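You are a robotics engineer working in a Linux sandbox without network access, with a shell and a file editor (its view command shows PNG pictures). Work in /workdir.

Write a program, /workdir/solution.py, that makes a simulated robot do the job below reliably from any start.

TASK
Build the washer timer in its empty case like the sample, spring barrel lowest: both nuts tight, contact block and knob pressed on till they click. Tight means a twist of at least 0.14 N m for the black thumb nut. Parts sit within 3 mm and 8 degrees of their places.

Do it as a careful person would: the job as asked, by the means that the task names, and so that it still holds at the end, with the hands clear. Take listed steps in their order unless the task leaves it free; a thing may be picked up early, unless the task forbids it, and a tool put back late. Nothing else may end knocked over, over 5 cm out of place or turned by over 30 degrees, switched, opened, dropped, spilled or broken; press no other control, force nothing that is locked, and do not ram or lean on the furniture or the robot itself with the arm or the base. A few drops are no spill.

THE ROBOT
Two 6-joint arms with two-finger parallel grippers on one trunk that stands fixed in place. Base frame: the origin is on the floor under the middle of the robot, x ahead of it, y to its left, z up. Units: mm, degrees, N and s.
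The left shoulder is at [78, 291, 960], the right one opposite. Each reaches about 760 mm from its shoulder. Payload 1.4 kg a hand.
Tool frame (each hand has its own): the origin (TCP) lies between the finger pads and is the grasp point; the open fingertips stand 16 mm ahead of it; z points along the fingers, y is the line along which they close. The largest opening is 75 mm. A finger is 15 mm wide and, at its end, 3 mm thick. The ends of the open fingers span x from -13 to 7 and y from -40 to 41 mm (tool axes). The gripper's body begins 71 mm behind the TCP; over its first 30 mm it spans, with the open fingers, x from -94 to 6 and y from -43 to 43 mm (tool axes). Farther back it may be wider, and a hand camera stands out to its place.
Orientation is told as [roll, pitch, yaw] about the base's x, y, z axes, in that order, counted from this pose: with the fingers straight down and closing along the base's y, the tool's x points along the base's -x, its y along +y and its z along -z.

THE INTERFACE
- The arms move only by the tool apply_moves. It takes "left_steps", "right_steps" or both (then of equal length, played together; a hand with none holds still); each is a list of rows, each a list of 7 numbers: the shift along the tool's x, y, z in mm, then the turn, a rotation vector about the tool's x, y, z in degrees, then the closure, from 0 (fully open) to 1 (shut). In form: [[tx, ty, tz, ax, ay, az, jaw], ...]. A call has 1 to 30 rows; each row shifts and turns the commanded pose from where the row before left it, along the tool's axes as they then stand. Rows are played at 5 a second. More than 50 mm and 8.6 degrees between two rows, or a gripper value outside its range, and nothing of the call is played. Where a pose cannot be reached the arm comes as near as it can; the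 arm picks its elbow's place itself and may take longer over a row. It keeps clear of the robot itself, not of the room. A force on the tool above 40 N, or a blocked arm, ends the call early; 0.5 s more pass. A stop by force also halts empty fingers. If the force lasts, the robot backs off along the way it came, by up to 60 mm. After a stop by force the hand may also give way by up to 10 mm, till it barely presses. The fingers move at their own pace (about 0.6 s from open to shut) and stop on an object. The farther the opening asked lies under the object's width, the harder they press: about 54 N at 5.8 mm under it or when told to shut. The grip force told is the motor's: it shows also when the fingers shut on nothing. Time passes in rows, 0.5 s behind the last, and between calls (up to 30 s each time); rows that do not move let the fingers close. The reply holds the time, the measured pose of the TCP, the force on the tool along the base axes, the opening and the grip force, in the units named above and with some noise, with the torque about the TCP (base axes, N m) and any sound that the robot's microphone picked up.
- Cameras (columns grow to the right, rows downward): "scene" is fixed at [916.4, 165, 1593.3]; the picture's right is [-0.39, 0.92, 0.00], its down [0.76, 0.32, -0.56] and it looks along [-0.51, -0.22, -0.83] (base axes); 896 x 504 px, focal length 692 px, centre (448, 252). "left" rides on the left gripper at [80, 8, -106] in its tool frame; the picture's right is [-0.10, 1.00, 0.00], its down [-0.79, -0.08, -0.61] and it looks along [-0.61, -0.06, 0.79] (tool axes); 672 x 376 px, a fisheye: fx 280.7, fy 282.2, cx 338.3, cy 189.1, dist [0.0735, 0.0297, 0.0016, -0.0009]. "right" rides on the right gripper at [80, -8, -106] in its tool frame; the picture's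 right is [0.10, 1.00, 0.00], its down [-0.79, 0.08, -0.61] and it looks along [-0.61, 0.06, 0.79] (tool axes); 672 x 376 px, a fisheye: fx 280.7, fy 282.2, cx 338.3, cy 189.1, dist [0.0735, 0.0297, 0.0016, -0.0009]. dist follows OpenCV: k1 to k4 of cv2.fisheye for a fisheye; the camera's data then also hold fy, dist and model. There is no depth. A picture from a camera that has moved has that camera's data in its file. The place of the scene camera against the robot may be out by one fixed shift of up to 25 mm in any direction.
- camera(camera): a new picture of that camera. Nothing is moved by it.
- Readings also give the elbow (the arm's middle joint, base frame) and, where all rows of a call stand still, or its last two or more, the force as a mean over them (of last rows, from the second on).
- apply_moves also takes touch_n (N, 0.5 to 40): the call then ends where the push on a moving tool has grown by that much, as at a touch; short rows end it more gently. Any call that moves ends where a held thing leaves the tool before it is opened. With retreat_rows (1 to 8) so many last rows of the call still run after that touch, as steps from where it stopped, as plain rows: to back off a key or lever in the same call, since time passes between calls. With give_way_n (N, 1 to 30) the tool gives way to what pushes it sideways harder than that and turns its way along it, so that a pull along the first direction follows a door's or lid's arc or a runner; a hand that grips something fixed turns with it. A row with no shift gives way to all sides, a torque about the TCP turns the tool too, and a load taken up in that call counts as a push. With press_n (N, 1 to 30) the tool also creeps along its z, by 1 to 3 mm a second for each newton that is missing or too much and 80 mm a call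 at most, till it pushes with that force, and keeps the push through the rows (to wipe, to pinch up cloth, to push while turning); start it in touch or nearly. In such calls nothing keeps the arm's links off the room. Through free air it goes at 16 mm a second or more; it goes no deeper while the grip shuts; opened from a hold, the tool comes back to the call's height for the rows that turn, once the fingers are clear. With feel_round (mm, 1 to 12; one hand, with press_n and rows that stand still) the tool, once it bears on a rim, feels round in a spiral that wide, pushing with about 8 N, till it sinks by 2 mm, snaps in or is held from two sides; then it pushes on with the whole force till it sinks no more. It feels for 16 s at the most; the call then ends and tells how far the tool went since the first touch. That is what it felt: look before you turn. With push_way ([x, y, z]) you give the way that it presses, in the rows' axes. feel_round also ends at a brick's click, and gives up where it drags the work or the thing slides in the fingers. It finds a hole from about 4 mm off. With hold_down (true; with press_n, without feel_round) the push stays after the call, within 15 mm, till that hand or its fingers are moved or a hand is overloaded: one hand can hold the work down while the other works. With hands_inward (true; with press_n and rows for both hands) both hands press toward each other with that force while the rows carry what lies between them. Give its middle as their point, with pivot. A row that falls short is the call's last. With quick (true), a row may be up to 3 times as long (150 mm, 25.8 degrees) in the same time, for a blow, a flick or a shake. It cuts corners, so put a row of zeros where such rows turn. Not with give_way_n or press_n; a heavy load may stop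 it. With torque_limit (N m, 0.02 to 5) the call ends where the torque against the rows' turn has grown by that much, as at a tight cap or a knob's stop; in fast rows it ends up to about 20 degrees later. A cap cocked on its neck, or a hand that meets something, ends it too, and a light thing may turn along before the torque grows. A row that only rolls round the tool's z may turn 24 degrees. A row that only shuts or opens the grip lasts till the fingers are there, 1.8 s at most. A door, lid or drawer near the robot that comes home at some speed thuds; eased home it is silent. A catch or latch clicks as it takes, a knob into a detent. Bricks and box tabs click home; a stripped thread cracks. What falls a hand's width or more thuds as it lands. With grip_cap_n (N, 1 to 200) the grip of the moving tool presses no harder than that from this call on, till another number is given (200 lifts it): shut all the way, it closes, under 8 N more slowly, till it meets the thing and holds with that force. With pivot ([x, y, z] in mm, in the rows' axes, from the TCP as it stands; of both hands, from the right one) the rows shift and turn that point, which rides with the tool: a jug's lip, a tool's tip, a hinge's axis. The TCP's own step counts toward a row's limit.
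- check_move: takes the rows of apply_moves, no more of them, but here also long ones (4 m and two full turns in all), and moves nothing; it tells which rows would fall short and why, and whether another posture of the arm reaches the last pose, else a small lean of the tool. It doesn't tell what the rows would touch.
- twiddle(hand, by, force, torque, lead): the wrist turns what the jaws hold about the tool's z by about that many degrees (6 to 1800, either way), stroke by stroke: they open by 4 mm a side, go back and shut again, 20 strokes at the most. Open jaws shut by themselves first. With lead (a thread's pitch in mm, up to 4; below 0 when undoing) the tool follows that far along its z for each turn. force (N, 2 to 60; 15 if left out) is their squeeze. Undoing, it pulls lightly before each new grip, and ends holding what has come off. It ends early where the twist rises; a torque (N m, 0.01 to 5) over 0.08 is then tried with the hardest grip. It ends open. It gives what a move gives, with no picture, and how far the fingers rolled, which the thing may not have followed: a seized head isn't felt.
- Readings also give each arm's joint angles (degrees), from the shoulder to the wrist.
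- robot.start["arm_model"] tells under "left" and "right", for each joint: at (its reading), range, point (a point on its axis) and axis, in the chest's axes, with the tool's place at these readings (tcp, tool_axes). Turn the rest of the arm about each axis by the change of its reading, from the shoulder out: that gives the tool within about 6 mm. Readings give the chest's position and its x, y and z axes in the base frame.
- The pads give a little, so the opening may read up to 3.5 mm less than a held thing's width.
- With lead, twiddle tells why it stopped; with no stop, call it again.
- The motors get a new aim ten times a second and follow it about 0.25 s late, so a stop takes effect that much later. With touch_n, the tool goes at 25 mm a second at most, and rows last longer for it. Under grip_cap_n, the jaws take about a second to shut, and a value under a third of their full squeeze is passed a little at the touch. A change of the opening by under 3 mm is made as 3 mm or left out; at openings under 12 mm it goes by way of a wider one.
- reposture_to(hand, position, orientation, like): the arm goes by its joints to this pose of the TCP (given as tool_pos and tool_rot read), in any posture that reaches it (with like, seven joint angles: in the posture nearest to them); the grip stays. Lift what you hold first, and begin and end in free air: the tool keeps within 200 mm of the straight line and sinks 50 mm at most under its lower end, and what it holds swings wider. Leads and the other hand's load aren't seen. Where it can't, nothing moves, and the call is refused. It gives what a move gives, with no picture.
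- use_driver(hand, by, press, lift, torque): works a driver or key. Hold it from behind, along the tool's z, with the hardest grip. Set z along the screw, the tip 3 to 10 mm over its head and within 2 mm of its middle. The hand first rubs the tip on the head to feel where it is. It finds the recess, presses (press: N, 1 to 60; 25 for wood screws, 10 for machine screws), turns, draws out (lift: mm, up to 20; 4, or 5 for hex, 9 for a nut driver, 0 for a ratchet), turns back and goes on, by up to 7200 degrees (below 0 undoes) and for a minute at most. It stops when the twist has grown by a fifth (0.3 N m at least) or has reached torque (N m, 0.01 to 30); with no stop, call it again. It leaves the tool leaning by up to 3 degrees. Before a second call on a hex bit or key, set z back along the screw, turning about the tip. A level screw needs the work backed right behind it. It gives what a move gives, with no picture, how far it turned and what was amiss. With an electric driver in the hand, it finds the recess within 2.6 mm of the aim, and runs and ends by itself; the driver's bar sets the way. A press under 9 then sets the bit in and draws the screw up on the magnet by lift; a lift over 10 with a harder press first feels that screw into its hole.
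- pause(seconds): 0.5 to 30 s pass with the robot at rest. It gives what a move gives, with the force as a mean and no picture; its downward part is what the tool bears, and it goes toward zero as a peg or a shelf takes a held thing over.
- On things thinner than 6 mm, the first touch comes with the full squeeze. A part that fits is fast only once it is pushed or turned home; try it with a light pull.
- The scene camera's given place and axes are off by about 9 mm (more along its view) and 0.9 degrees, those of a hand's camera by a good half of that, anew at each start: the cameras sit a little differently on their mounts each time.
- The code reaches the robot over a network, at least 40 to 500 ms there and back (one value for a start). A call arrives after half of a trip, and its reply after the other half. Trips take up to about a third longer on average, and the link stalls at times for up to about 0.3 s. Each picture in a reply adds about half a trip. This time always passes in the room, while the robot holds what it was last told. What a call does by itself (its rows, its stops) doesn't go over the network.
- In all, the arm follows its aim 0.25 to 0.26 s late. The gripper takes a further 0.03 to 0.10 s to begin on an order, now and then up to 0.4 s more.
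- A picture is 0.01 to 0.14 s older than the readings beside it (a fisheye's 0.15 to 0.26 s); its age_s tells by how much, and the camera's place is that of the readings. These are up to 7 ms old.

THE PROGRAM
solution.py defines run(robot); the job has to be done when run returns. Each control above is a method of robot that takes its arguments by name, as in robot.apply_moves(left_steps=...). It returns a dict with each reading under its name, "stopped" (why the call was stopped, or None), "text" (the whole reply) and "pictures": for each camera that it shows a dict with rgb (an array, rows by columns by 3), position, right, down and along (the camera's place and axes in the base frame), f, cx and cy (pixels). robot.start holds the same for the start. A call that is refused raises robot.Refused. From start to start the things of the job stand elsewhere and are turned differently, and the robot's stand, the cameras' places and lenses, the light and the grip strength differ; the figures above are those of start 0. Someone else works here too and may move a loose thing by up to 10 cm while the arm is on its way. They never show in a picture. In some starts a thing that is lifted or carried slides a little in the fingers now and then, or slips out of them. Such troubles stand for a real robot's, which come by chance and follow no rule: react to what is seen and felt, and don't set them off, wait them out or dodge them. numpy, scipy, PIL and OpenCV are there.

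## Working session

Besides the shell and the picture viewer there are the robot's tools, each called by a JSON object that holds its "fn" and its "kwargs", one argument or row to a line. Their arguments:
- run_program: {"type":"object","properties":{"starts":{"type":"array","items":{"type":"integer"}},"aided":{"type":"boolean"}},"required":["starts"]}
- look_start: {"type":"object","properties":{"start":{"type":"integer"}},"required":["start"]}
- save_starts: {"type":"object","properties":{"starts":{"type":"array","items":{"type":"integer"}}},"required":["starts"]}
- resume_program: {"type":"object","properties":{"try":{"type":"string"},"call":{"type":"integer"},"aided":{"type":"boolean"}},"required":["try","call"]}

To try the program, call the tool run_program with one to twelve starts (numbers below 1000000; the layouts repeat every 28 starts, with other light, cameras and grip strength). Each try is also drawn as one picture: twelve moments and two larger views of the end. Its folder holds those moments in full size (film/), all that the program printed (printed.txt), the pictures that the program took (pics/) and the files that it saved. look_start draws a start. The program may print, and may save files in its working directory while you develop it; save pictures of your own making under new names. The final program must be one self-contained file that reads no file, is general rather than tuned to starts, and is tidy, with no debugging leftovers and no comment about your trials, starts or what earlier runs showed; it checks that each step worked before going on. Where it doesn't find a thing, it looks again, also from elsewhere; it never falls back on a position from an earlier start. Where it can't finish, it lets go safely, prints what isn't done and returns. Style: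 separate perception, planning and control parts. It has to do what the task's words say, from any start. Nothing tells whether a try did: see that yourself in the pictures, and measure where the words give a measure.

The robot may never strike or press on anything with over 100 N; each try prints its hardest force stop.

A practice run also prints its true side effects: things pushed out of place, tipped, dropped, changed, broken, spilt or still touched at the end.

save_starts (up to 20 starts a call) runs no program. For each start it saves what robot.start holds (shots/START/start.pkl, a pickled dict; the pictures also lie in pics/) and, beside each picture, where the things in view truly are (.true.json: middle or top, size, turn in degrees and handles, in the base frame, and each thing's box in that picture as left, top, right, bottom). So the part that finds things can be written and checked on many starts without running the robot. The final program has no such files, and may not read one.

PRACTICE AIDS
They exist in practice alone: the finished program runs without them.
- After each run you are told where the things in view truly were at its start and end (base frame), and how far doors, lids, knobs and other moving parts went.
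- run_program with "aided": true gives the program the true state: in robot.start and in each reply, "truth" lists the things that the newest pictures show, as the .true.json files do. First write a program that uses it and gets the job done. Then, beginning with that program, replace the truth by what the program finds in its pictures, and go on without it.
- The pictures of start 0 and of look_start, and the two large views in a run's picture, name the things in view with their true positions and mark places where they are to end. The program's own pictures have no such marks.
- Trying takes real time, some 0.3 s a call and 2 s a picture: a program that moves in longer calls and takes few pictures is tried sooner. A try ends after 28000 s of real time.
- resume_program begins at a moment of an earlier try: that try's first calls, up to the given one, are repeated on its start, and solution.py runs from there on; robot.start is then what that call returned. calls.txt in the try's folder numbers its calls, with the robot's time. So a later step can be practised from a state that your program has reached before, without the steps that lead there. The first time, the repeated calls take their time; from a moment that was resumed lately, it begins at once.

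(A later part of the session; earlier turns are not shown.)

```bash
cd /workdir; cat dev/eng.py; cat dev/casem.py
```

```text
import numpy as np, cv2
from scipy.spatial.transform import Rotation as Rot

def frame(R=None,p=(0,0,0)):
    T=np.eye(4); T[:3,3]=p
    if R is not None: T[:3,:3]=R
    return T
def inv(T): return frame(T[:3,:3].T,-T[:3,:3].T@T[:3,3])
def apply(T,P): return np.asarray(P,float)@T[:3,:3].T+T[:3,3]
def turn(v): return cv2.Rodrigues(np.radians(np.asarray(v,float)))[0]
def rotvec(R): return Rot.from_matrix(R).as_rotvec(degrees=True)
def nudge(x,c=(0,0,0)):
    R=turn(x[3:]); return frame(R,np.asarray(x[:3])+c-R@np.asarray(c,float))
def unit(v): return v/np.maximum(np.linalg.norm(v,axis=-1,keepdims=True),1e-9)

class Picture:
    def __init__(s,d):
        s.rgb=d['rgb']; s.img=d['rgb'].astype(np.float32)/255
        s.f=np.array([d['f'],d.get('fy',d['f'])]); s.c=np.array([d['cx'],d['cy']])+OFF
        s.k=np.array(d['dist']) if d.get('model')=='fisheye' else None
        s.told=frame(Rot.from_matrix(np.array([d['right'],d['down'],d['along']]).T).as_matrix(),d['position'])
        s.h,s.w=s.img.shape[:2]
    def project(s,X):
        if s.k is None: return X[...,:2]/np.maximum(X[...,2:],1e-3)*s.f+s.c
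        r=np.hypot(X[...,0],X[...,1]); t=np.minimum(np.arctan2(r,X[...,2]),1.5); t2=t*t; k=s.k
        td=t*(1+t2*(k[0]+t2*(k[1]+t2*(k[2]+t2*k[3]))))
        return X[...,:2]*(td/np.maximum(r,1e-9))[...,None]*s.f+s.c
    def rays(s,uv):
        m=(np.asarray(uv,float)-s.c)/s.f
        if s.k is None: return unit(np.concatenate([m,np.ones_like(m[...,:1])],-1))
        td=np.linalg.norm(m,axis=-1,keepdims=True); g=np.linspace(0,1.5,1501); k=s.k
        t=np.interp(td,g*(1+g**2*(k[0]+g**2*(k[1]+g**2*(k[2]+g**2*k[3])))),g)
        return np.concatenate([m*np.sin(t)/np.maximum(td,1e-9),np.cos(t)],-1)
    def sample(s,uv,img=None):
        uv=uv.astype(np.float32)
        return cv2.remap(s.img if img is None else img,uv[...,0],uv[...,1],cv2.INTER_CUBIC,borderMode=cv2.BORDER_REPLICATE)
    def inside(s,uv,m=4):
        return (uv[...,0]>m)&(uv[...,0]<s.w-1-m)&(uv[...,1]>m)&(uv[...,1]<s.h-1-m)
OFF=-0.5

class Shape:
    """boxes: (x0,x1,y0,y1,z0,z1,mat); cyls: (x,y,r,z0,z1,mat)"""
    def __init__(s,boxes=(),cyls=(),step=3.0,counts=None):
        s.B=np.array([b[:6] for b in boxes],float).reshape(-1,6); s.C=np.array([c[:5] for c in cyls],float).reshape(-1,5)
        s.mat=[b[6] for b in boxes]+[c[5] for c in cyls]
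        P=[];Tn=[];I=[]; s.counts=[]
        def num(x):
            n=max(2,int(x)) if counts is None else counts[len(s.counts)]
            s.counts.append(n); return (np.arange(n)+.5)/n
        for i,b in enumerate(s.B):
            lim=b.reshape(3,2)
            for a in range(3):
                u=num((lim[a,1]-lim[a,0])/(step if lim[a,1]-lim[a,0]<200 else 3*step)); o=[k for k in range(3) if k!=a]
                for m in (0,1):
                    for n in (0,1):
                        p=np.zeros((len(u),3)); p[:,a]=lim[a,0]+u*(lim[a,1]-lim[a,0]); p[:,o[0]]=lim[o[0],m]; p[:,o[1]]=lim[o[1],n]
                        P.append(p); Tn.append(np.tile(np.eye(3)[a],(len(u),1))); I+= [i]*len(u)
        s.side=[]
        for i,(x,y,r,z0,z1) in enumerate(s.C):
            a=2*np.pi*num(max(12,2*np.pi*r/step))
            for z in (z0,z1):
                P.append(np.c_[x+r*np.cos(a),y+r*np.sin(a),z+0*a]); Tn.append(np.c_[-np.sin(a),np.cos(a),0*a]); I+=[i+len(s.B)]*len(a)
            for u in num((z1-z0)/step*1.5):
                s.side+= [(x,y,r,z0+u*(z1-z0),sg,i+len(s.B)) for sg in (-1,1)]
        s.P=np.vstack(P); s.T=np.vstack(Tn); s.side=np.array(s.side).reshape(-1,6)
        s.I=np.r_[I,s.side[:,5]].astype(int)
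    def points(s,eye):
        x,y,r,z,sg,_=s.side.T
        a=np.arctan2(eye[1]-y,eye[0]-x)+sg*np.arccos(np.minimum(r/np.hypot(eye[0]-x,eye[1]-y),1))
        return np.vstack([s.P,np.c_[x+r*np.cos(a),y+r*np.sin(a),z]]),np.vstack([s.T,np.tile([0,0,1.],(len(x),1))])
    def cast(s,eye,D):
        """distance, primitive, face (0/1 x,y sides, 2 top/bottom)"""
        iD=1/np.where(np.abs(D)<1e-9,1e-9,D); n=len(D)
        best=np.full(n,np.inf); prim=np.full(n,-1); face=np.zeros(n,int)
        for i,b in enumerate(s.B):
            a=(b[0::2]-eye)*iD; c=(b[1::2]-eye)*iD; lo=np.minimum(a,c); t=lo.max(1)
            hit=(t<np.maximum(a,c).min(1))&(t>0)&(t<best)
            best[hit]=t[hit]; prim[hit]=i; face[hit]=lo[hit].argmax(1)
        A=np.maximum(D[:,0]**2+D[:,1]**2,1e-12)
        for i,(x,y,r,z0,z1) in enumerate(s.C):
            ox,oy=eye[0]-x,eye[1]-y; b=(ox*D[:,0]+oy*D[:,1])/A; disc=b*b-(ox*ox+oy*oy-r*r)/A
            k=np.flatnonzero(disc>0); q=np.sqrt(disc[k]); za=(z0-eye[2])*iD[k,2]; zb=(z1-eye[2])*iD[k,2]; zl=np.minimum(za,zb)
            t=np.maximum(-b[k]-q,zl); hit=(t<np.minimum(-b[k]+q,np.maximum(za,zb)))&(t>0)&(t<best[k])
            k=k[hit]; best[k]=t[hit]; prim[k]=i+len(s.B); face[k]=np.where(t[hit]==zl[hit],2,0)
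        return best,prim,face

COL=dict(wood=(.68,.52,.35),tray=(.30,.30,.31),mat=(.40,.50,.40),steel=(.55,.55,.55),screw=(.7,.7,.7))
def contour(pic,T,shape,mask=None,width=2.0):
    """T: object->camera. visible edge points"""
    eye=inv(T)[:3,3]; P,Tn=shape.points(eye)
    X=apply(T,P); uv=pic.project(X); tg=pic.project(X+0.1*Tn@T[:3,:3].T)-uv
    ok=pic.inside(uv)&(X[:,2]>10)
    k=np.flatnonzero(ok)
    if mask is not None: k=k[mask[np.round(uv[k,1]).astype(int),np.round(uv[k,0]).astype(int)]==0]
    d=np.linalg.norm(P[k]-eye,axis=1); t,_,_=shape.cast(eye,(P[k]-eye)/d[:,None]); k=k[t>d-0.3]
    uv=uv[k]; tl=np.linalg.norm(tg[k],axis=1); tg=unit(tg[k]); nr=np.c_[-tg[:,1],tg[:,0]]
    offs=np.array([-width,-.25,.25,width])
    D=pic.rays(uv[:,None]+offs[:,None]*nr[:,None]).reshape(-1,3)@T[:3,:3]
    _,prim,face=shape.cast(eye,D); names=np.array(shape.mat+['none'])
    m=names[prim].reshape(-1,4); face=np.where(prim<0,2,face).reshape(-1,4); prim=prim.reshape(-1,4)
    return dict(k=k,P=P[k],uv=uv,n=nr,t=tg,m=m,face=face,prim=prim,tl=tl*10)
def subset(c,sel): return {a:b[sel] for a,b in c.items()}
def profiles(pic,c,reach,img=None):
    x=np.arange(-reach-2,reach+2.01,0.5)
    g=c['uv'][:,None]+x[None,:,None]*c['n'][:,None]
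    return x,sum(pic.sample(g+o*c['t'][:,None],img) for o in (-1,0,1))/3

GAMMA=1.0
def expected(c):
    col=np.array([[COL.get(m,(np.nan,)*3) for m in row[1:3]] for row in c['m']]).reshape(-1,2,3)
    return col*np.where(c['face'][:,1:3]==2,1,0.5)[...,None]
def measure(pic,c,reach):
    x,pr=profiles(pic,c,reach,pic.img**GAMMA if GAMMA!=1 else None)
    g=pr[:,4:]-pr[:,:-4]; x=x[2:-2]
    e=expected(c); d=e[:,1]-e[:,0]
    shiny=np.isin(c['m'][:,1:3],['steel','screw','none']).any(1)
    d[shiny]=1; w=unit(d-0.7*d.mean(1,keepdims=True))
    s=np.where(shiny[:,None],np.linalg.norm(g,axis=2),np.einsum('nkc,nc->nk',g,w))
    peak=(s[:,1:-1]>=s[:,:-2])&(s[:,1:-1]>s[:,2:])
    rank=np.where(peak,np.sqrt(np.maximum(s[:,1:-1],0))*np.exp(-.5*(x[1:-1]/reach)**2),0)
    i=rank.argmax(1)+1; n=np.arange(len(i)); a,b,cc=s[n,i-1],s[n,i],s[n,i+1]
    off=x[i]+0.25*np.clip((a-cc)/np.minimum(a-2*b+cc,-1e-9),-1,1)
    lum=np.log((pr[n,np.minimum(i+4,pr.shape[1]-1)].mean(1)+.02)/(pr[n,i].mean(1)+.02).clip(1e-3))
    return off,np.where(rank.max(1)>0,b,0),lum
def usable(c,strict=True):
    m,f=c['m'],c['face']
    edge=(m[:,1]!=m[:,2])|((f[:,1]==2)!=(f[:,2]==2))
    wide=((m[:,0]==m[:,1])&(m[:,2]==m[:,3]))
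    same=((f[:,0]==2)==(f[:,1]==2))&((f[:,2]==2)==(f[:,3]==2))
    wood=(m[:,1]=='wood')!=(m[:,2]=='wood')
    return edge&wide&(same|(wood&(not strict)))&(c['tl']>0.25)
def jacobian(pic,T,c):
    X=apply(T,c['P']); J=np.stack([(pic.project(X+1e-3*a)-c['uv'])*1e3 for a in np.eye(3)],-1)
    g=np.einsum('ni,nij->nj',c['n'],J)
    return np.c_[g,np.cross(X,g)*np.pi/180]
def track(pic,T,shape,mask,reaches=(8,5,3,2,1.5),woodonly=2):
    for it,reach in enumerate(reaches):
        c=contour(pic,T,shape,mask); c=subset(c,usable(c,strict=it>=woodonly))
        if it<woodonly: c=subset(c,(c['m'][:,1]=='wood')!=(c['m'][:,2]=='wood'))
        off,st,_=measure(pic,c,reach); J=jacobian(pic,T,c); w0=np.clip(st/0.08,0,1)**2
        x=np.zeros(6)
        for sc in np.geomspace(reach,max(0.3,reach/6),8):
            w=w0/(1+((off-J@x)/sc)**2)**2
            x=np.linalg.solve(J.T@(J*w[:,None])+0.02*np.eye(6),J.T@(w*off))
        T=nudge(x)@T
    r=off-J@x
    return T,dict(c=c,r=r,w=w,good=float((w0*(np.abs(r)<0.6)).sum()/len(r)),n=len(r),H=J.T@(J*w[:,None]))
def coarse(pic,T,shape,mask,span=7):
    a=np.log((pic.img[...,0]+.03)/(pic.img[...,1]+.03)); b=np.log((pic.img[...,1]+.03)/(pic.img[...,2]+.03))
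    wood=(np.exp(-.5*(((a-.3)/.13)**2+((b-.38)/.17)**2))*(pic.img.max(2)>.12)).astype(np.float32)
    c=contour(pic,T,shape,None); c=subset(c,(c['m'][:,1]=='wood')!=(c['m'][:,2]=='wood'))
    sg=np.where(c['m'][:,2]=='wood',1,-1)[:,None]*c['n']; X=apply(T,c['P'][::3]); sg=sg[::3]
    best=np.zeros(6)
    rng=np.random.default_rng(0)
    for blur,k in ((4,1),(3,.4),(2,.15)):
        wb=cv2.GaussianBlur(wood,(0,0),blur)
        xs=best+rng.normal(size=(1500,6))*np.array([6,6,6,span/2,span/2,span/2])*k; xs[0]=best
        Rm=Rot.from_rotvec(xs[:,3:],degrees=True).as_matrix()
        uv=pic.project(np.einsum('kij,nj->kni',Rm,X)+xs[:,None,:3])
        sc=((pic.sample(uv+sg*2,wb)-pic.sample(uv-sg*(2+blur),wb))*pic.inside(uv)).sum(1)
        best=xs[sc.argmax()]
    return nudge(best)@T
from eng import *
par0=dict(wx=57,wy=82,wz=10,tx=47,ty=72,rimz=7,rimt=2.5,fz=2.,sx=51,sy=76,sr=3.,sz=1.,
 lx=0,ly=61,rx=0,ry=-61,pr=5,pz=40,str=2.5,stz=14,
 mx=0,my=28,mr=3,mz=55, ax=8,ay=-38,az=1,bx=-5,by=-18,bz=6,cx=14,cy=-5,cz=11,br=4,pinr=1.4,pinh=13,
 kx=-35,ky=28,kwx=8.5,kwy=16.5,kt=2,kz=7, mx0=-140,mx1=75,my0=-290,my1=290,sdx=0,sdy=-190,
 tox=0,toy=0)
def case_shape(p,counts=None,sample=True):
    g=type('P',(),p); w=g.wz; f=w+g.fz
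    B=[(g.mx0,g.mx1,g.my0,g.my1,-3,0,'mat')]; C=[]
    def one(dx,dy):
        B.append((dx-g.wx,dx+g.wx,dy-g.wy,dy+g.wy,0,w,'wood'))
        x,y=dx+g.tox,dy+g.toy
        B.extend([(x-g.tx,x+g.tx,y-g.ty,y+g.ty,w,f,'tray'),
        (x-g.tx,x-g.tx+g.rimt,y-g.ty,y+g.ty,w,w+g.rimz,'tray'),(x+g.tx-g.rimt,x+g.tx,y-g.ty,y+g.ty,w,w+g.rimz,'tray'),
        (x-g.tx,x+g.tx,y-g.ty,y-g.ty+g.rimt,w,w+g.rimz,'tray'),(x-g.tx,x+g.tx,y+g.ty-g.rimt,y+g.ty,w,w+g.rimz,'tray')])
        for a in (-1,1):
            for b in (-1,1): C.append((dx+a*g.sx,dy+b*g.sy,g.sr,w,w+g.sz,'screw'))
    one(0,0)
    x,y=g.kx,g.ky
    B+=[(x-g.kwx,x-g.kwx+g.kt,y-g.kwy,y+g.kwy,f,f+g.kz,'tray'),(x+g.kwx-g.kt,x+g.kwx,y-g.kwy,y+g.kwy,f,f+g.kz,'tray'),
        (x-g.kwx,x+g.kwx,y-g.kwy,y-g.kwy+g.kt,f,f+g.kz,'tray'),(x-g.kwx,x+g.kwx,y+g.kwy-g.kt,y+g.kwy,f,f+g.kz,'tray')]
    for x,y in ((g.lx,g.ly),(g.rx,g.ry)): C+=[(x,y,g.pr,f,f+g.pz,'tray'),(x,y,g.str,f+g.pz,f+g.pz+g.stz,'steel')]
    C.append((g.mx,g.my,g.mr,f,f+g.mz,'steel'))
    for x,y,z in ((g.ax,g.ay,g.az),(g.bx,g.by,g.bz),(g.cx,g.cy,g.cz)): C+=[(x,y,g.br,f,f+z,'tray'),(x,y,g.pinr,f+z,f+z+g.pinh,'steel')]
    if sample: one(g.sdx,g.sdy)
    return Shape(B,C,counts=counts)
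def overlay(pic,c,scale=3,box=None,col=(255,0,0),im=None,g=0.7):
    box=box or (0,0,pic.w,pic.h)
    if im is None: im=cv2.resize((255*pic.img[box[1]:box[3],box[0]:box[2]]**g).astype(np.uint8),None,fx=scale,fy=scale,interpolation=cv2.INTER_CUBIC)
    for u in c:
        q=(u-box[:2]+.5)*scale-.5
        cv2.circle(im,(int(round(q[0]*16)),int(round(q[1]*16))),14,col,-1,cv2.LINE_AA,4)
    return im
def open_mask(pic,side):
    m=np.zeros((pic.h,pic.w),np.uint8)
    sh=0
    P=np.array([(255,145),(262,200),(255,280),(312,285),(312,315),(378,315),(383,200),(388,158),(405,165),(440,222),(500,283),(490,376),(150,376),(118,285),(160,235),(225,175)])
    if side=='left': P=np.c_[652-P[:,0],P[:,1]]
    cv2.fillPoly(m,[P.astype(np.int32)],1); m=cv2.dilate(m,np.ones((13,13),np.uint8))
    yy,xx=np.mgrid[:pic.h,:pic.w]; m[np.hypot(xx-pic.c[0],yy-pic.c[1])>330]=1
    return m
COL.update(white=(.85,.85,.83),yellow=(.80,.62,.12),blue=(.20,.32,.62),brass=(.85,.62,.18),red=(.70,.22,.20),black=(.17,.17,.17),cream=(.8,.78,.68),barrel=(.5,.5,.5))
pp=dict(wr=13.5,wh=3,wpr=5.5,yr=16.5,yh=3,ypr=5.5,br_=18.5,bh=3,bpr=5.5,gr=22.5,gh=3,gpr=6,cr=11.5,nr=10,kr=16,kh=18,sr_=19,sh=12,spr=7,ox=396,oy=-296)
def part_cyls(name,x,y,z,g):
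    if 'white' in name: return [(x,y,g.wr,z,z+g.wh,'white'),(x,y,g.wpr,z+g.wh,z+14,'white')]
    if 'yellow' in name: return [(x,y,g.yr,z,z+g.yh,'yellow'),(x,y,g.ypr,z+g.yh,z+14,'yellow')]
    if 'blue' in name: return [(x,y,g.br_,z,z+g.bh,'blue'),(x,y,g.bpr,z+g.bh,z+14,'blue')]
    if 'brass' in name: return [(x,y,g.gr,z,z+g.gh,'brass'),(x,y,g.gpr,z+g.gh,z+10,'brass')]
    if 'cam' in name: return [(x,y,g.cr,z,z+8,'red')]
    if 'nut' in name: return [(x,y,g.nr,z,z+12,'black')]
    if 'knob' in name: return [(x,y,g.kr,z,z+g.kh,'cream')]
    if 'barrel' in name: return [(x,y,g.sr_,z,z+g.sh,'barrel'),(x,y,g.spr,z+g.sh,z+17,'barrel')]
    return []
def with_parts(p,truth,counts=None):
    s=case_shape(p); g=type('P',(),p)
    B=[(*b,m) for b,m in zip(s.B,s.mat)]; C=[(*c,m) for c,m in zip(s.C,s.mat[len(B):])]
    for t in truth: C+=part_cyls(t['name'],t['centre'][0]-g.ox,t['centre'][1]-g.oy,t.get('foot_top_z',[0])[0]-738,g)
    return Shape(B,C,counts=counts)
```

View /workdir/start0/pics/000_scene.png

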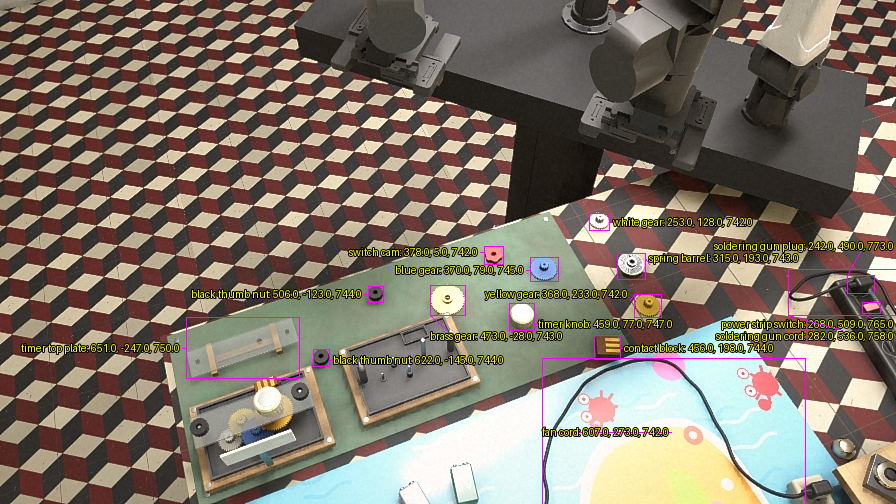

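```bash
cd /workdir; python3 dev/reach.py; cat dev/reach.py; cat dev/b5.py; python3 -c "
import pickle;d=pickle.load(open('dev/fit4.pkl','rb'));print({k:round(float(v),2) for k,v in d[0].items()})"; cat shots/8/pics/000_scene.true.json | tr -d ' \n' | head -c 2500
```

```text
0 [588 -34] 45 postR 48/31 postL 21/23 shaft 28/24 white 42/30 blue 35/29 pocket 27/17 plate 99/26 mid 34/26 | 0/17 0/0 0/31 0/2 11/3 0/0 0/36 31/0 58/23 0/16
1 [553   1] 45 postR 36/28 postL 11/21 shaft 18/22 white 31/26 blue 24/26 pocket 16/15 plate 99/19 mid 23/24 | 0/23 0/10 2/0 0/13 0/28 0/0 23/7 0/0 40/16 0/23
2 [553 142] 45 postR 22/44 postL  0/43 shaft  4/42 white 17/45 blue 12/46 pocket  1/34 plate 43/28 mid 10/43 | 0/43 0/53 0/22 0/28 0/29 18/25 7/25 0/16 6/11 0/39
3 [552 140] 45 postR 22/44 postL  0/42 shaft  4/41 white 17/44 blue 12/46 pocket  1/33 plate 43/27 mid 10/42 | 0/56 0/50 0/48 0/46 0/29 0/15 0/99 0/64 12/26 0/28
4 [588 107] 45 postR 32/46 postL  8/43 shaft 15/43 white 27/47 blue 21/47 pocket 12/35 plate 57/32 mid 20/44 | 0/34 0/46 16/17 0/99 0/47 0/34 0/27 0/10 38/45 0/23
5 [624  71] 45 postR 43/50 postL 19/44 shaft 25/44 white 38/50 blue 32/50 pocket 22/36 plate 99/38 mid 30/46 | 0/36 0/55 0/22 19/21 0/41 48/42 0/7 0/26 0/16 0/32
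6 [588  36] 45 postR 39/38 postL 14/32 shaft 21/33 white 34/37 blue 27/37 pocket 19/25 plate 99/28 mid 26/34 | 3/39 0/40 0/16 0/1 0/41 0/15 21/16 9/3 26/49 0/21
7 [518  36] 45 postR 26/24 postL  0/21 shaft  7/20 white 20/24 blue 14/24 pocket  5/13 plate 54/13 mid 13/22 | 0/26 0/8 0/8 0/28 0/27 0/39 0/2 28/6 0/0 0/0
8 [ 392 -290] 0 postR 61/ 0 postL 34/ 0 shaft 41/ 0 white 56/ 0 blue 48/ 0 pocket 37/ 0 plate 99/ 0 mid 46/ 0 | 0/0 14/0 67/0 0/0 21/0 0/0 53/0 99/0 99/0 41/0
9 [550  71] 45 postR 28/34 postL  2/31 shaft 10/30 white 23/34 blue 17/35 pocket  7/23 plate 54/22 mid 15/32 | 0/30 0/55 29/51 0/3 0/31 0/38 0/0 0/30 0/39 0/13
10 [553 -69] 45 postR 46/22 postL 19/13 shaft 26/14 white 40/20 blue 32/19 pocket 26/ 6 plate 99/18 mid 32/16 | 47/3 0/0 0/18 0/0 0/0 7/0 6/24 0/0 0/0 27/28
11 [482   1] 45 postR 23/14 postL  0/ 9 shaft  4/ 9 white 17/13 blue 11/13 pocket  3/ 0 plate 54/ 3 mid 10/11 | 0/0 0/8 0/0 0/0 0/20 0/21 0/9 0/0 0/0 0/27
12 [553 -69] 45 postR 46/22 postL 19/13 shaft 26/14 white 40/20 blue 32/19 pocket 26/ 6 plate 99/18 mid 32/16 | 20/0 0/24 0/7 48/0 27/30 0/0 7/0 99/1 0/0 0/0
13 [553  71] 45 postR 29/35 postL  3/31 shaft 11/31 white 23/35 blue 17/35 pocket  8/23 plate 55/22 mid 16/32 | 0/42 0/9 0/24 0/59 0/35 0/26 0/14 0/1 27/4 0/36
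14 [588 107] 45 postR 32/46 postL  8/43 shaft 15/43 white 27/47 blue 21/47 pocket 12/35 plate 57/32 mid 20/44 | 28/22 0/18 2/11 0/46 0/36 0/69 0/99 0/27 42/99 0/39
15 [492 -90] 0 postR 34/ 0 postL 16/ 9 shaft 21/ 3 white 30/ 0 blue 27/ 3 pocket 15/ 0 plate 44/ 0 mid 24/ 1 | 21/26 0/60 0/53 0/15 0/33 2/0 0/4 7/20 13/0 0/0
16 [482   1] 45 postR 23/14 postL  0/ 9 shaft  4/ 9 white 17/13 blue 11/13 pocket  3/ 0 plate 54/ 3 mid 10/11 | 14/26 0/15 30/11 0/29 0/0 17/0 0/6 4/0 0/0 0/2
17 [492 -90] 0 postR 34/ 0 postL 16/ 9 shaft 21/ 3 white 30/ 0 blue 27/ 3 pocket 15/ 0 plate 44/ 0 mid 24/ 1 | 19/0 1/5 0/68 0/12 7/23 0/23 8/48 6/0 0/0 0/45
18 [482   1] 45 postR 23/14 postL  0/ 9 shaft  4/ 9 white 17/13 blue 11/13 pocket  3/ 0 plate 54/ 3 mid 10/11 | 0/0 0/21 0/0 0/13 0/17 25/0 8/0 0/0 10/0 0/6
19 [492 -90] 0 postR 34/ 0 postL 16/ 9 shaft 21/ 3 white 30/ 0 blue 27/ 3 pocket 15/ 0 plate 44/ 0 mid 24/ 1 | 0/3 0/55 1/24 12/17 5/51 33/0 15/0 0/0 0/0 0/37
20 [ 588 -104] 45 postR 60/27 postL 30/16 shaft 38/18 white 53/25 blue 44/23 pocket 37/11 plate 99/25 mid 43/20 | 0/17 21/0 3/0 38/0 17/6 4/23 57/8 0/0 99/23 0/0
21 [ 342 -390] 0 postR 99/ 0 postL 50/ 0 shaft 60/ 0 white 99/ 0 blue 99/ 0 pocket 56/ 0 plate 99/ 0 mid 67/ 0 | 11/0 41/0 27/0 40/0 0/0 99/0 0/0 99/0 99/0 0/0
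22 [553  72] 45 postR 28/35 postL  3/31 shaft 11/31 white 23/35 blue 17/35 pocket  8/24 plate 55/23 mid 16/32 | 23/17 0/39 0/50 0/24 0/34 0/38 0/0 0/10 0/4 0/56
23 [ 392 -290] 0 postR 61/ 0 postL 34/ 0 shaft 41/ 0 white 56/ 0 blue 48/ 0 pocket 37/ 0 plate 99/ 0 mid 46/ 0 | 0/0 0/0 18/0 32/0 0/0 26/0 0/0 0/0 18/0 0/0
24 [ 392 -290] 0 postR 61/ 0 postL 34/ 0 shaft 41/ 0 white 56/ 0 blue 48/ 0 pocket 37/ 0 plate 99/ 0 mid 46/ 0 | 0/8 15/0 0/0 0/0 24/0 18/0 9/0 26/0 29/0 0/0
25 [518  36] 45 postR 26/24 postL  0/21 shaft  7/20 white 20/24 blue 14/24 pocket  5/13 plate 54/13 mid 13/22 | 0/30 0/4 36/39 0/43 0/24 9/0 0/28 0/40 0/2 0/0
26 [ 344 -390] 0 postR 99/ 0 postL 50/ 0 shaft 60/ 0 white 99/ 0 blue 99/ 0 pocket 56/ 0 plate 99/ 0 mid 68/ 0 | 21/0 38/0 28/0 0/0 0/0 33/0 39/0 0/0 99/0 28/0
27 [553   1] 45 postR 36/28 postL 11/21 shaft 18/22 white 31/26 blue 24/26 pocket 16/15 plate 99/19 mid 23/24 | 0/19 0/7 0/0 0/25 0/24 23/1 0/5 0/0 40/3 0/0
import sys,json; sys.path.insert(0,'/workdir/dev')
from base import *
def things(s):
    t={}
    for c in ['scene','left','right']:
        for th in json.load(open(f'/workdir/shots/{s}/pics/000_{c}.true.json'))['things']:
            if any(w in th['name'] for w in ['gear','barrel','cam','timer','contact','nut']): t[(th['name'],tuple(th['centre']))]=th
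    return list(t.values())
def true_case(s):
    pl=[t for t in things(s) if 'plate' in t['name']][0]; d=0 if pl['yaw']<-70 else 45
    c=np.array(pl['centre'])+Rot.from_euler('z',d,degrees=True).apply([106,195,-12]); return c,d
def ik(h,p,R):
    sg=1 if h=='right' else -1
    z=R[...,:,2]; x=R[...,:,0]
    w=p-44*x-166.3*z   # on joint5 axis
    d=w-[60,-300*sg,960]; a=np.arctan2(d[...,1],d[...,0]); n=np.stack([-np.sin(a),np.cos(a),0*a],-1)
    ax5=np.cross(z,n); ax5/=np.linalg.norm(ax5,axis=-1,keepdims=True); 
    rad=np.stack([np.cos(a),np.sin(a),0*a],-1)
    t=np.arctan2(ax5[...,2],(ax5*rad).sum(-1))
    r4=np.hypot(d[...,0],d[...,1])-20-74*np.sin(t); z4=d[...,2]+74*np.cos(t)
    L=np.hypot(r4,z4); c=(L**2-264**2-252.24**2)/(2*264*252.24); bend=np.degrees(np.arccos(np.clip(c,-1,1)))
    return bend+13.76,np.degrees(np.arcsin((z*n).sum(-1)))
if __name__=='__main__':
  tl=np.arange(0,70,1.); az=np.arange(-180,180,5.); Tt,Az=np.meshgrid(tl,az,indexing='ij')
  R=Rot.from_euler('xyz',np.c_[0*Tt.ravel(),-Tt.ravel(),Az.ravel()],degrees=True).as_matrix()@R0
  def mint(h,g,lim=32,da=30):
    p=g-R@np.array([5,0,16.]); e,j5=ik(h,p,R); sy=300 if h=='left' else -300
    a0=np.degrees(np.arctan2(g[1]-sy,g[0]-60))
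    ok=(e>lim)&(np.abs(Az.ravel()-a0)<=da)
    return int(Tt.ravel()[ok].min()) if ok.any() else 99
  for s in range(28):
    c,d=true_case(s); Rz=Rot.from_euler('z',d,degrees=True)
    o=[]
    for n,g in dict(postR=(0,-60,58),postL=(0,60,58),shaft=(0,22,28),white=(8,-36.5,21),blue=(15,-3,31),pocket=(-35,22,35),plate=(-106,-195,9),mid=(0,0,52)).items():
        g=c+Rz.apply(g); o.append(f"{n} {mint('left',g):2d}/{mint('right',g):2d}")
    th=things(s)
    print(s,c[:2].astype(int),d,' '.join(o),'|',' '.join(f"{mint('left',np.array(t['centre']))}/{mint('right',np.array(t['centre']))}" for t in th if 'plate' not in t['name']))
from bundle import *
import base
from scipy.optimize import least_squares
L=pickle.load(open('runs/005_start8/log.pkl','rb'))
par,V=pickle.load(open('dev/fit4.pkl','rb'))
K=base.Kin(L['start']['arm_model']['right'])
C=frame(None,(par['ox'],par['oy'],738))
p0=L['start']['pictures']['right']; M=inv(frame(*base.pose(L['start'],'right')[::-1]))@Picture(p0).told
for v in V:
    Tt=v['pic'].told@inv(M); q=base.qof(v['r'],'right'); v['q']=K.ik(Tt[:3,3],Tt[:3,:3],q); v['E']=C@inv(v['T'])
qm=np.mean([v['q'] for v in V],0)
def model(x,q):
    p,R,J,A,P=K.fk(q,True)
    com=p-R[:,2]*120-R[:,0]*44
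    lever=np.cross(A,com-P)[:,2]/300
    q2=q+x[:6]+np.r_[0,x[12:16],0]*lever+x[22:28]*np.radians(q-qm)
    p,R=K.fk(q2)
    return nudge(x[16:22],(60,-300,920))@frame(R,p)@M@nudge(x[6:12])
for sag,bs,sc in ((0,1,0),(1,1,0),(0,0,1),(1,0,1),(1,1,1)):
    on=np.r_[np.ones(12),[sag]*4,[bs]*6,[sc]*6]
    def res(x):
        o=[]
        for v in V:
            D=inv(model(x*on,v['q'])@inv(M))@v['E']@inv(M); o.append(np.r_[D[:3,3]/.5,rotvec(D[:3,:3])/.15])
        return np.r_[np.concatenate(o),x[6:9]/4,x[9:12]/.4,x[:6]/3,x[12:16]/2,x[16:19]/10,x[19:22]/1,x[22:]/2]
    o=least_squares(res,np.zeros(28),loss='soft_l1'); r=o.fun[:6*len(V)].reshape(-1,6)*[.5,.5,.5,.15,.15,.15]
    x=o.x;print((sag,bs,sc),'off',x[:6],'cam',x[6:12],'\n   sag',x[12:16],'base',x[16:22],'scale',x[22:],'rms',r.std(0))
{"time_s":0.0,"things":[{"name":"springbarrel","centre":[285.0,53.0,743.0],"size":[38.0,38.0,17.0],"yaw":-148.0,"tilt":0,"foot_top_z":[735.0,752.0],"box":[621,285,650,310]},{"name":"whitegear","centre":[300.0,-183.0,745.0],"size":[28.0,28.0,14.0],"yaw":106.0,"tilt":0,"foot_top_z":[738.0,752.0],"box":[457,316,480,336]},{"name":"yellowgear","centre":[465.0,-319.0,745.0],"size":[34.0,34.0,14.0],"yaw":-88.0,"tilt":0,"foot_top_z":[738.0,752.0],"box":[360,435,392,465]},{"name":"bluegear","centre":[354.0,-41.0,745.0],"size":[38.0,38.0,14.0],"yaw":92.0,"tilt":0,"foot_top_z":[738.0,752.0],"box":[568,331,600,357]},{"name":"brassgear","centre":[386.0,-170.0,743.0],"size":[46.0,46.0,10.0],"yaw":123.0,"tilt":0,"foot_top_z":[738.0,748.0],"box":[472,360,511,393]},{"name":"switchcam","centre":[375.0,52.0,739.0],"size":[25.0,25.0,8.0],"yaw":178.0,"tilt":0,"foot_top_z":[735.0,743.0],"box":[647,338,670,358]},{"name":"timertopplate","centre":[286.0,-485.0,750.0],"size":[142.0,40.0,4.0],"yaw":-90.0,"tilt":0,"foot_top_z":[748.0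,752.0],"box":[176,322,291,361]},{"name":"contactblock","centre":[273.0,-369.0,744.0],"size":[28.0,12.0,30.0],"yaw":131.0,"tilt":90,"foot_top_z":[738.0,750.0],"box":[311,312,342,340]},{"name":"blackthumbnut","centre":[238.0,-455.0,744.0],"size":[20.0,20.0,12.0],"yaw":-111.0,"tilt":0,"foot_top_z":[738.0,750.0],"box":[253,306,269,321]},{"name":"blackthumbnut","centre":[398.0,-388.0,744.0],"size":[20.0,20.0,12.0],"yaw":-170.0,"tilt":0,"foot_top_z":[738.0,750.0],"box":[304,396,322,415]},{"name":"timerknob","centre":[318.0,-307.0,747.0],"size":[32.0,32.0,19.0],"yaw":-158.0,"tilt":0,"foot_top_z":[738.0,757.0],"box":[363,331,389,356]},{"name":"blockbattery","centre":[559.0,-340.0,744.0],"size":[26.0,48.0,17.0],"yaw":100.0,"tilt":0,"foot_top_z":[736.0,753.0]},{"name":"blockbattery","centre":[559.0,-280.0,744.0],"size":[26.0,48.0,17.0],"yaw":80.0,"tilt":0,"foot_top_z":[736.0,753.0],"box":[409,497,434,504]},{"name":"fancord","centre":[623.0,-87.0,742.0],"corners":[[824.0,-178.0,746.0],[719.0,75.0,773.0],[497.0,12.0,738.0],[639.0,-208.0,738.0]],"top_z":777.0,"box":[525,430,733,504]},{"name":"dustingbrush","centre":[589.0,-468.0,741.0],"size":[148.0,26.0,11.0],"yaw":-10.0,"tilt":1,"foot_top_z":[734.0,748.0]}]}Traceback (most recent call last):
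  File "<string>", line 2, in <module>
    import pickle;d=pickle.load(open('dev/fit4.pkl','rb'));print({k:round(float(v),2) for k,v in d[0].items()})
                    ~~~~~~~~~~~^^^^^^^^^^^^^^^^^^^^^^^^^^^
ModuleNotFoundError: No module named 'eng'
```

```bash
cd /workdir; cat dev/fing.py | head -40; python3 -c "
import sys;sys.path.insert(0,'dev')
import pickle,numpy as np,cv2
d=pickle.load(open('dev/fit4.pkl','rb'));print({k:round(float(v),2) for k,v in d[0].items()})
for r in ['004_start8','005_start8','005_start24','005_start17','006_start8']:
    L=pickle.load(open(f'runs/{r}/log.pkl','rb'))
    print(r,[(e['c'][0],int(e['r'].get(e['c']+'_width',0))) for e in L['log'] if e['kind']=='pic'])
L=pickle.load(open('runs/005_start8/log.pkl','rb'))
P=[e['p']['rgb'] for e in L['log'] if e['kind']=='pic' and e['c']=='right' and e['r']['right_width']>74]
m=np.mean([(p/255.)**2.2 for p in P],0)**(1/2.2)
im=cv2.resize((255*m[120:376,110:530]**0.7).astype(np.uint8),None,fx=2.5,fy=2.5,interpolation=cv2.INTER_CUBIC)
cv2.imwrite('v/a.png',im[...,::-1])
"
```

```text
from bundle import *
import base
L=pickle.load(open('runs/006_start8/log.pkl','rb'))
p0=L['start']['pictures']['right']; M=inv(frame(*base.pose(L['start'],'right')[::-1]))@Picture(p0).told
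E=[e for e in L['log'] if e['kind']=='pic' and e['c']=='right']
al=np.arange(-1.0,1.0,0.001)
for phi in list(np.arange(28.6,33,.4))+list(np.arange(33,64,2.)):
    rows=[]
    for e in E[:5]:
        pic=Picture(e['p']); w=e['r']['right_width']
        d=np.c_[-np.sin(np.radians(phi))+0*al,al,np.cos(np.radians(phi))+0*al]
        uv=pic.project(d@M[:3,:3]); lin=(pic.img**2.2).max(2); I=pic.sample(uv[None],lin)[0]
        dark=I<0.13; ch=np.flatnonzero(np.diff(dark.astype(int)))
        segs=[(a,b) for a,b in zip(ch[:-1],ch[1:]) if dark[a+1]]
        pr=[]
        for sg in (-1,1):
            ex=(sg*(w/2+2)+8)/max(70,150-(phi-29)*2.5)
            if segs:
                a,b=min(segs,key=lambda s:np.abs(al[s[0]:s[1]+1]-ex).min())
                def sub(i,s):
                    lo=I[max(a,min(b,i+s*8))] if b-a>16 else I[a:b+1].min(); hi=I[i-s*14]; k=np.arange(i-14,i+15); fr=np.clip((I[k]-lo)/(hi-lo),0,1)
                    return al[i]+s*(fr.sum()-14.5)*.001
                pr+=[sub(a,1),sub(b,-1)]
            else: pr+=[np.nan]*2
        rows.append([w,*pr])
    rows=np.array(rows); o=[]
    for (i,j) in ((2,3),(1,4)):
        sep=rows[:,j]-rows[:,i]; ok=np.isfinite(sep)
        if ok.sum()<3: continue
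        from scipy.stats import theilslopes
        k,b=theilslopes(sep[ok],rows[ok,0],method='joint')[:2]; rho=1/k
        o+=[rho,b*rho/2,np.nanmedian((rows[:,i]+rows[:,j])/2)*rho,M[0,3]-rho*np.sin(np.radians(phi)),M[2,3]+rho*np.cos(np.radians(phi))]
    print(round(phi,1),np.array(o[:5]),np.array(o[5:]))
{'wx': 55.48, 'wy': 79.11, 'wz': 12.12, 'tx': 47.85, 'ty': 68.91, 'rimz': 7.9, 'rimt': 2.57, 'fz': 2.97, 'sx': 49.95, 'sy': 73.91, 'sr': 3.06, 'sz': 0.73, 'lx': -0.01, 'ly': 59.91, 'rx': -0.05, 'ry': -59.94, 'pr': 5.0, 'pz': 37.69, 'str': 1.47, 'stz': 13.4, 'mx': -0.05, 'my': 21.91, 'mr': 3.0, 'mz': 52.7, 'ax': 8.06, 'ay': -36.48, 'az': 1.87, 'bx': -5.45, 'by': -17.52, 'bz': 7.07, 'cx': 15.33, 'cy': -3.04, 'cz': 11.98, 'br': 3.98, 'pinr': 1.08, 'pinh': 15.92, 'kx': -35.01, 'ky': 21.91, 'kwx': 9.06, 'kwy': 17.09, 'kt': 2.86, 'kz': 6.13, 'mx0': -166.69, 'mx1': 75.45, 'my0': -295.17, 'my1': 289.69, 'sdx': 7.96, 'sdy': -197.93, 'tox': 0.0, 'toy': 0.0, 'wr': 13.92, 'wh': 3.89, 'wpr': 6.3, 'yr': 16.98, 'yh': 4.76, 'ypr': 6.2, 'br_': 19.14, 'bh': 4.23, 'bpr': 6.35, 'gr': 22.89, 'gh': 4.24, 'gpr': 7.27, 'cr': 12.38, 'nr': 9.88, 'kr': 15.75, 'kh': 17.17, 'sr_': 18.32, 'sh': 12.22, 'spr': 6.97, 'ox': 392.02, 'oy': -290.21}
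004_start8 [('r', 75), ('r', 75), ('r', 75), ('r', 75), ('r', 75), ('r', 75), ('r', 75), ('r', 75), ('r', 75), ('r', 75), ('r', 75), ('r', 75), ('r', 75), ('r', 75), ('r', 75), ('r', 75), ('r', 75), ('l', 75), ('l', 75), ('l', 75)]
005_start8 [('r', 75), ('r', 75), ('r', 75), ('r', 75), ('r', 75), ('r', 75), ('r', 75), ('r', 75), ('r', 75), ('r', 75), ('r', 75), ('r', 75), ('r', 75), ('r', 75), ('r', 75), ('r', 75)]
005_start24 [('r', 75), ('r', 75), ('r', 75), ('r', 75), ('r', 75), ('r', 75), ('r', 75), ('r', 75), ('r', 75), ('r', 75), ('r', 75), ('r', 75), ('r', 75)]
005_start17 [('r', 74), ('r', 74), ('r', 74), ('r', 74), ('r', 74), ('r', 74), ('r', 74), ('r', 74), ('r', 74), ('r', 74), ('r', 74), ('r', 74), ('r', 74), ('r', 74), ('r', 74), ('r', 74), ('r', 74), ('r', 74), ('r', 74), ('r', 74), ('r', 74), ('r', 74), ('r', 74), ('r', 74)]
006_start8 [('r', 75), ('r', 56), ('r', 38), ('r', 23), ('r', 11), ('r', 0), ('l', 75), ('s', 0), ('l', 75)]
```

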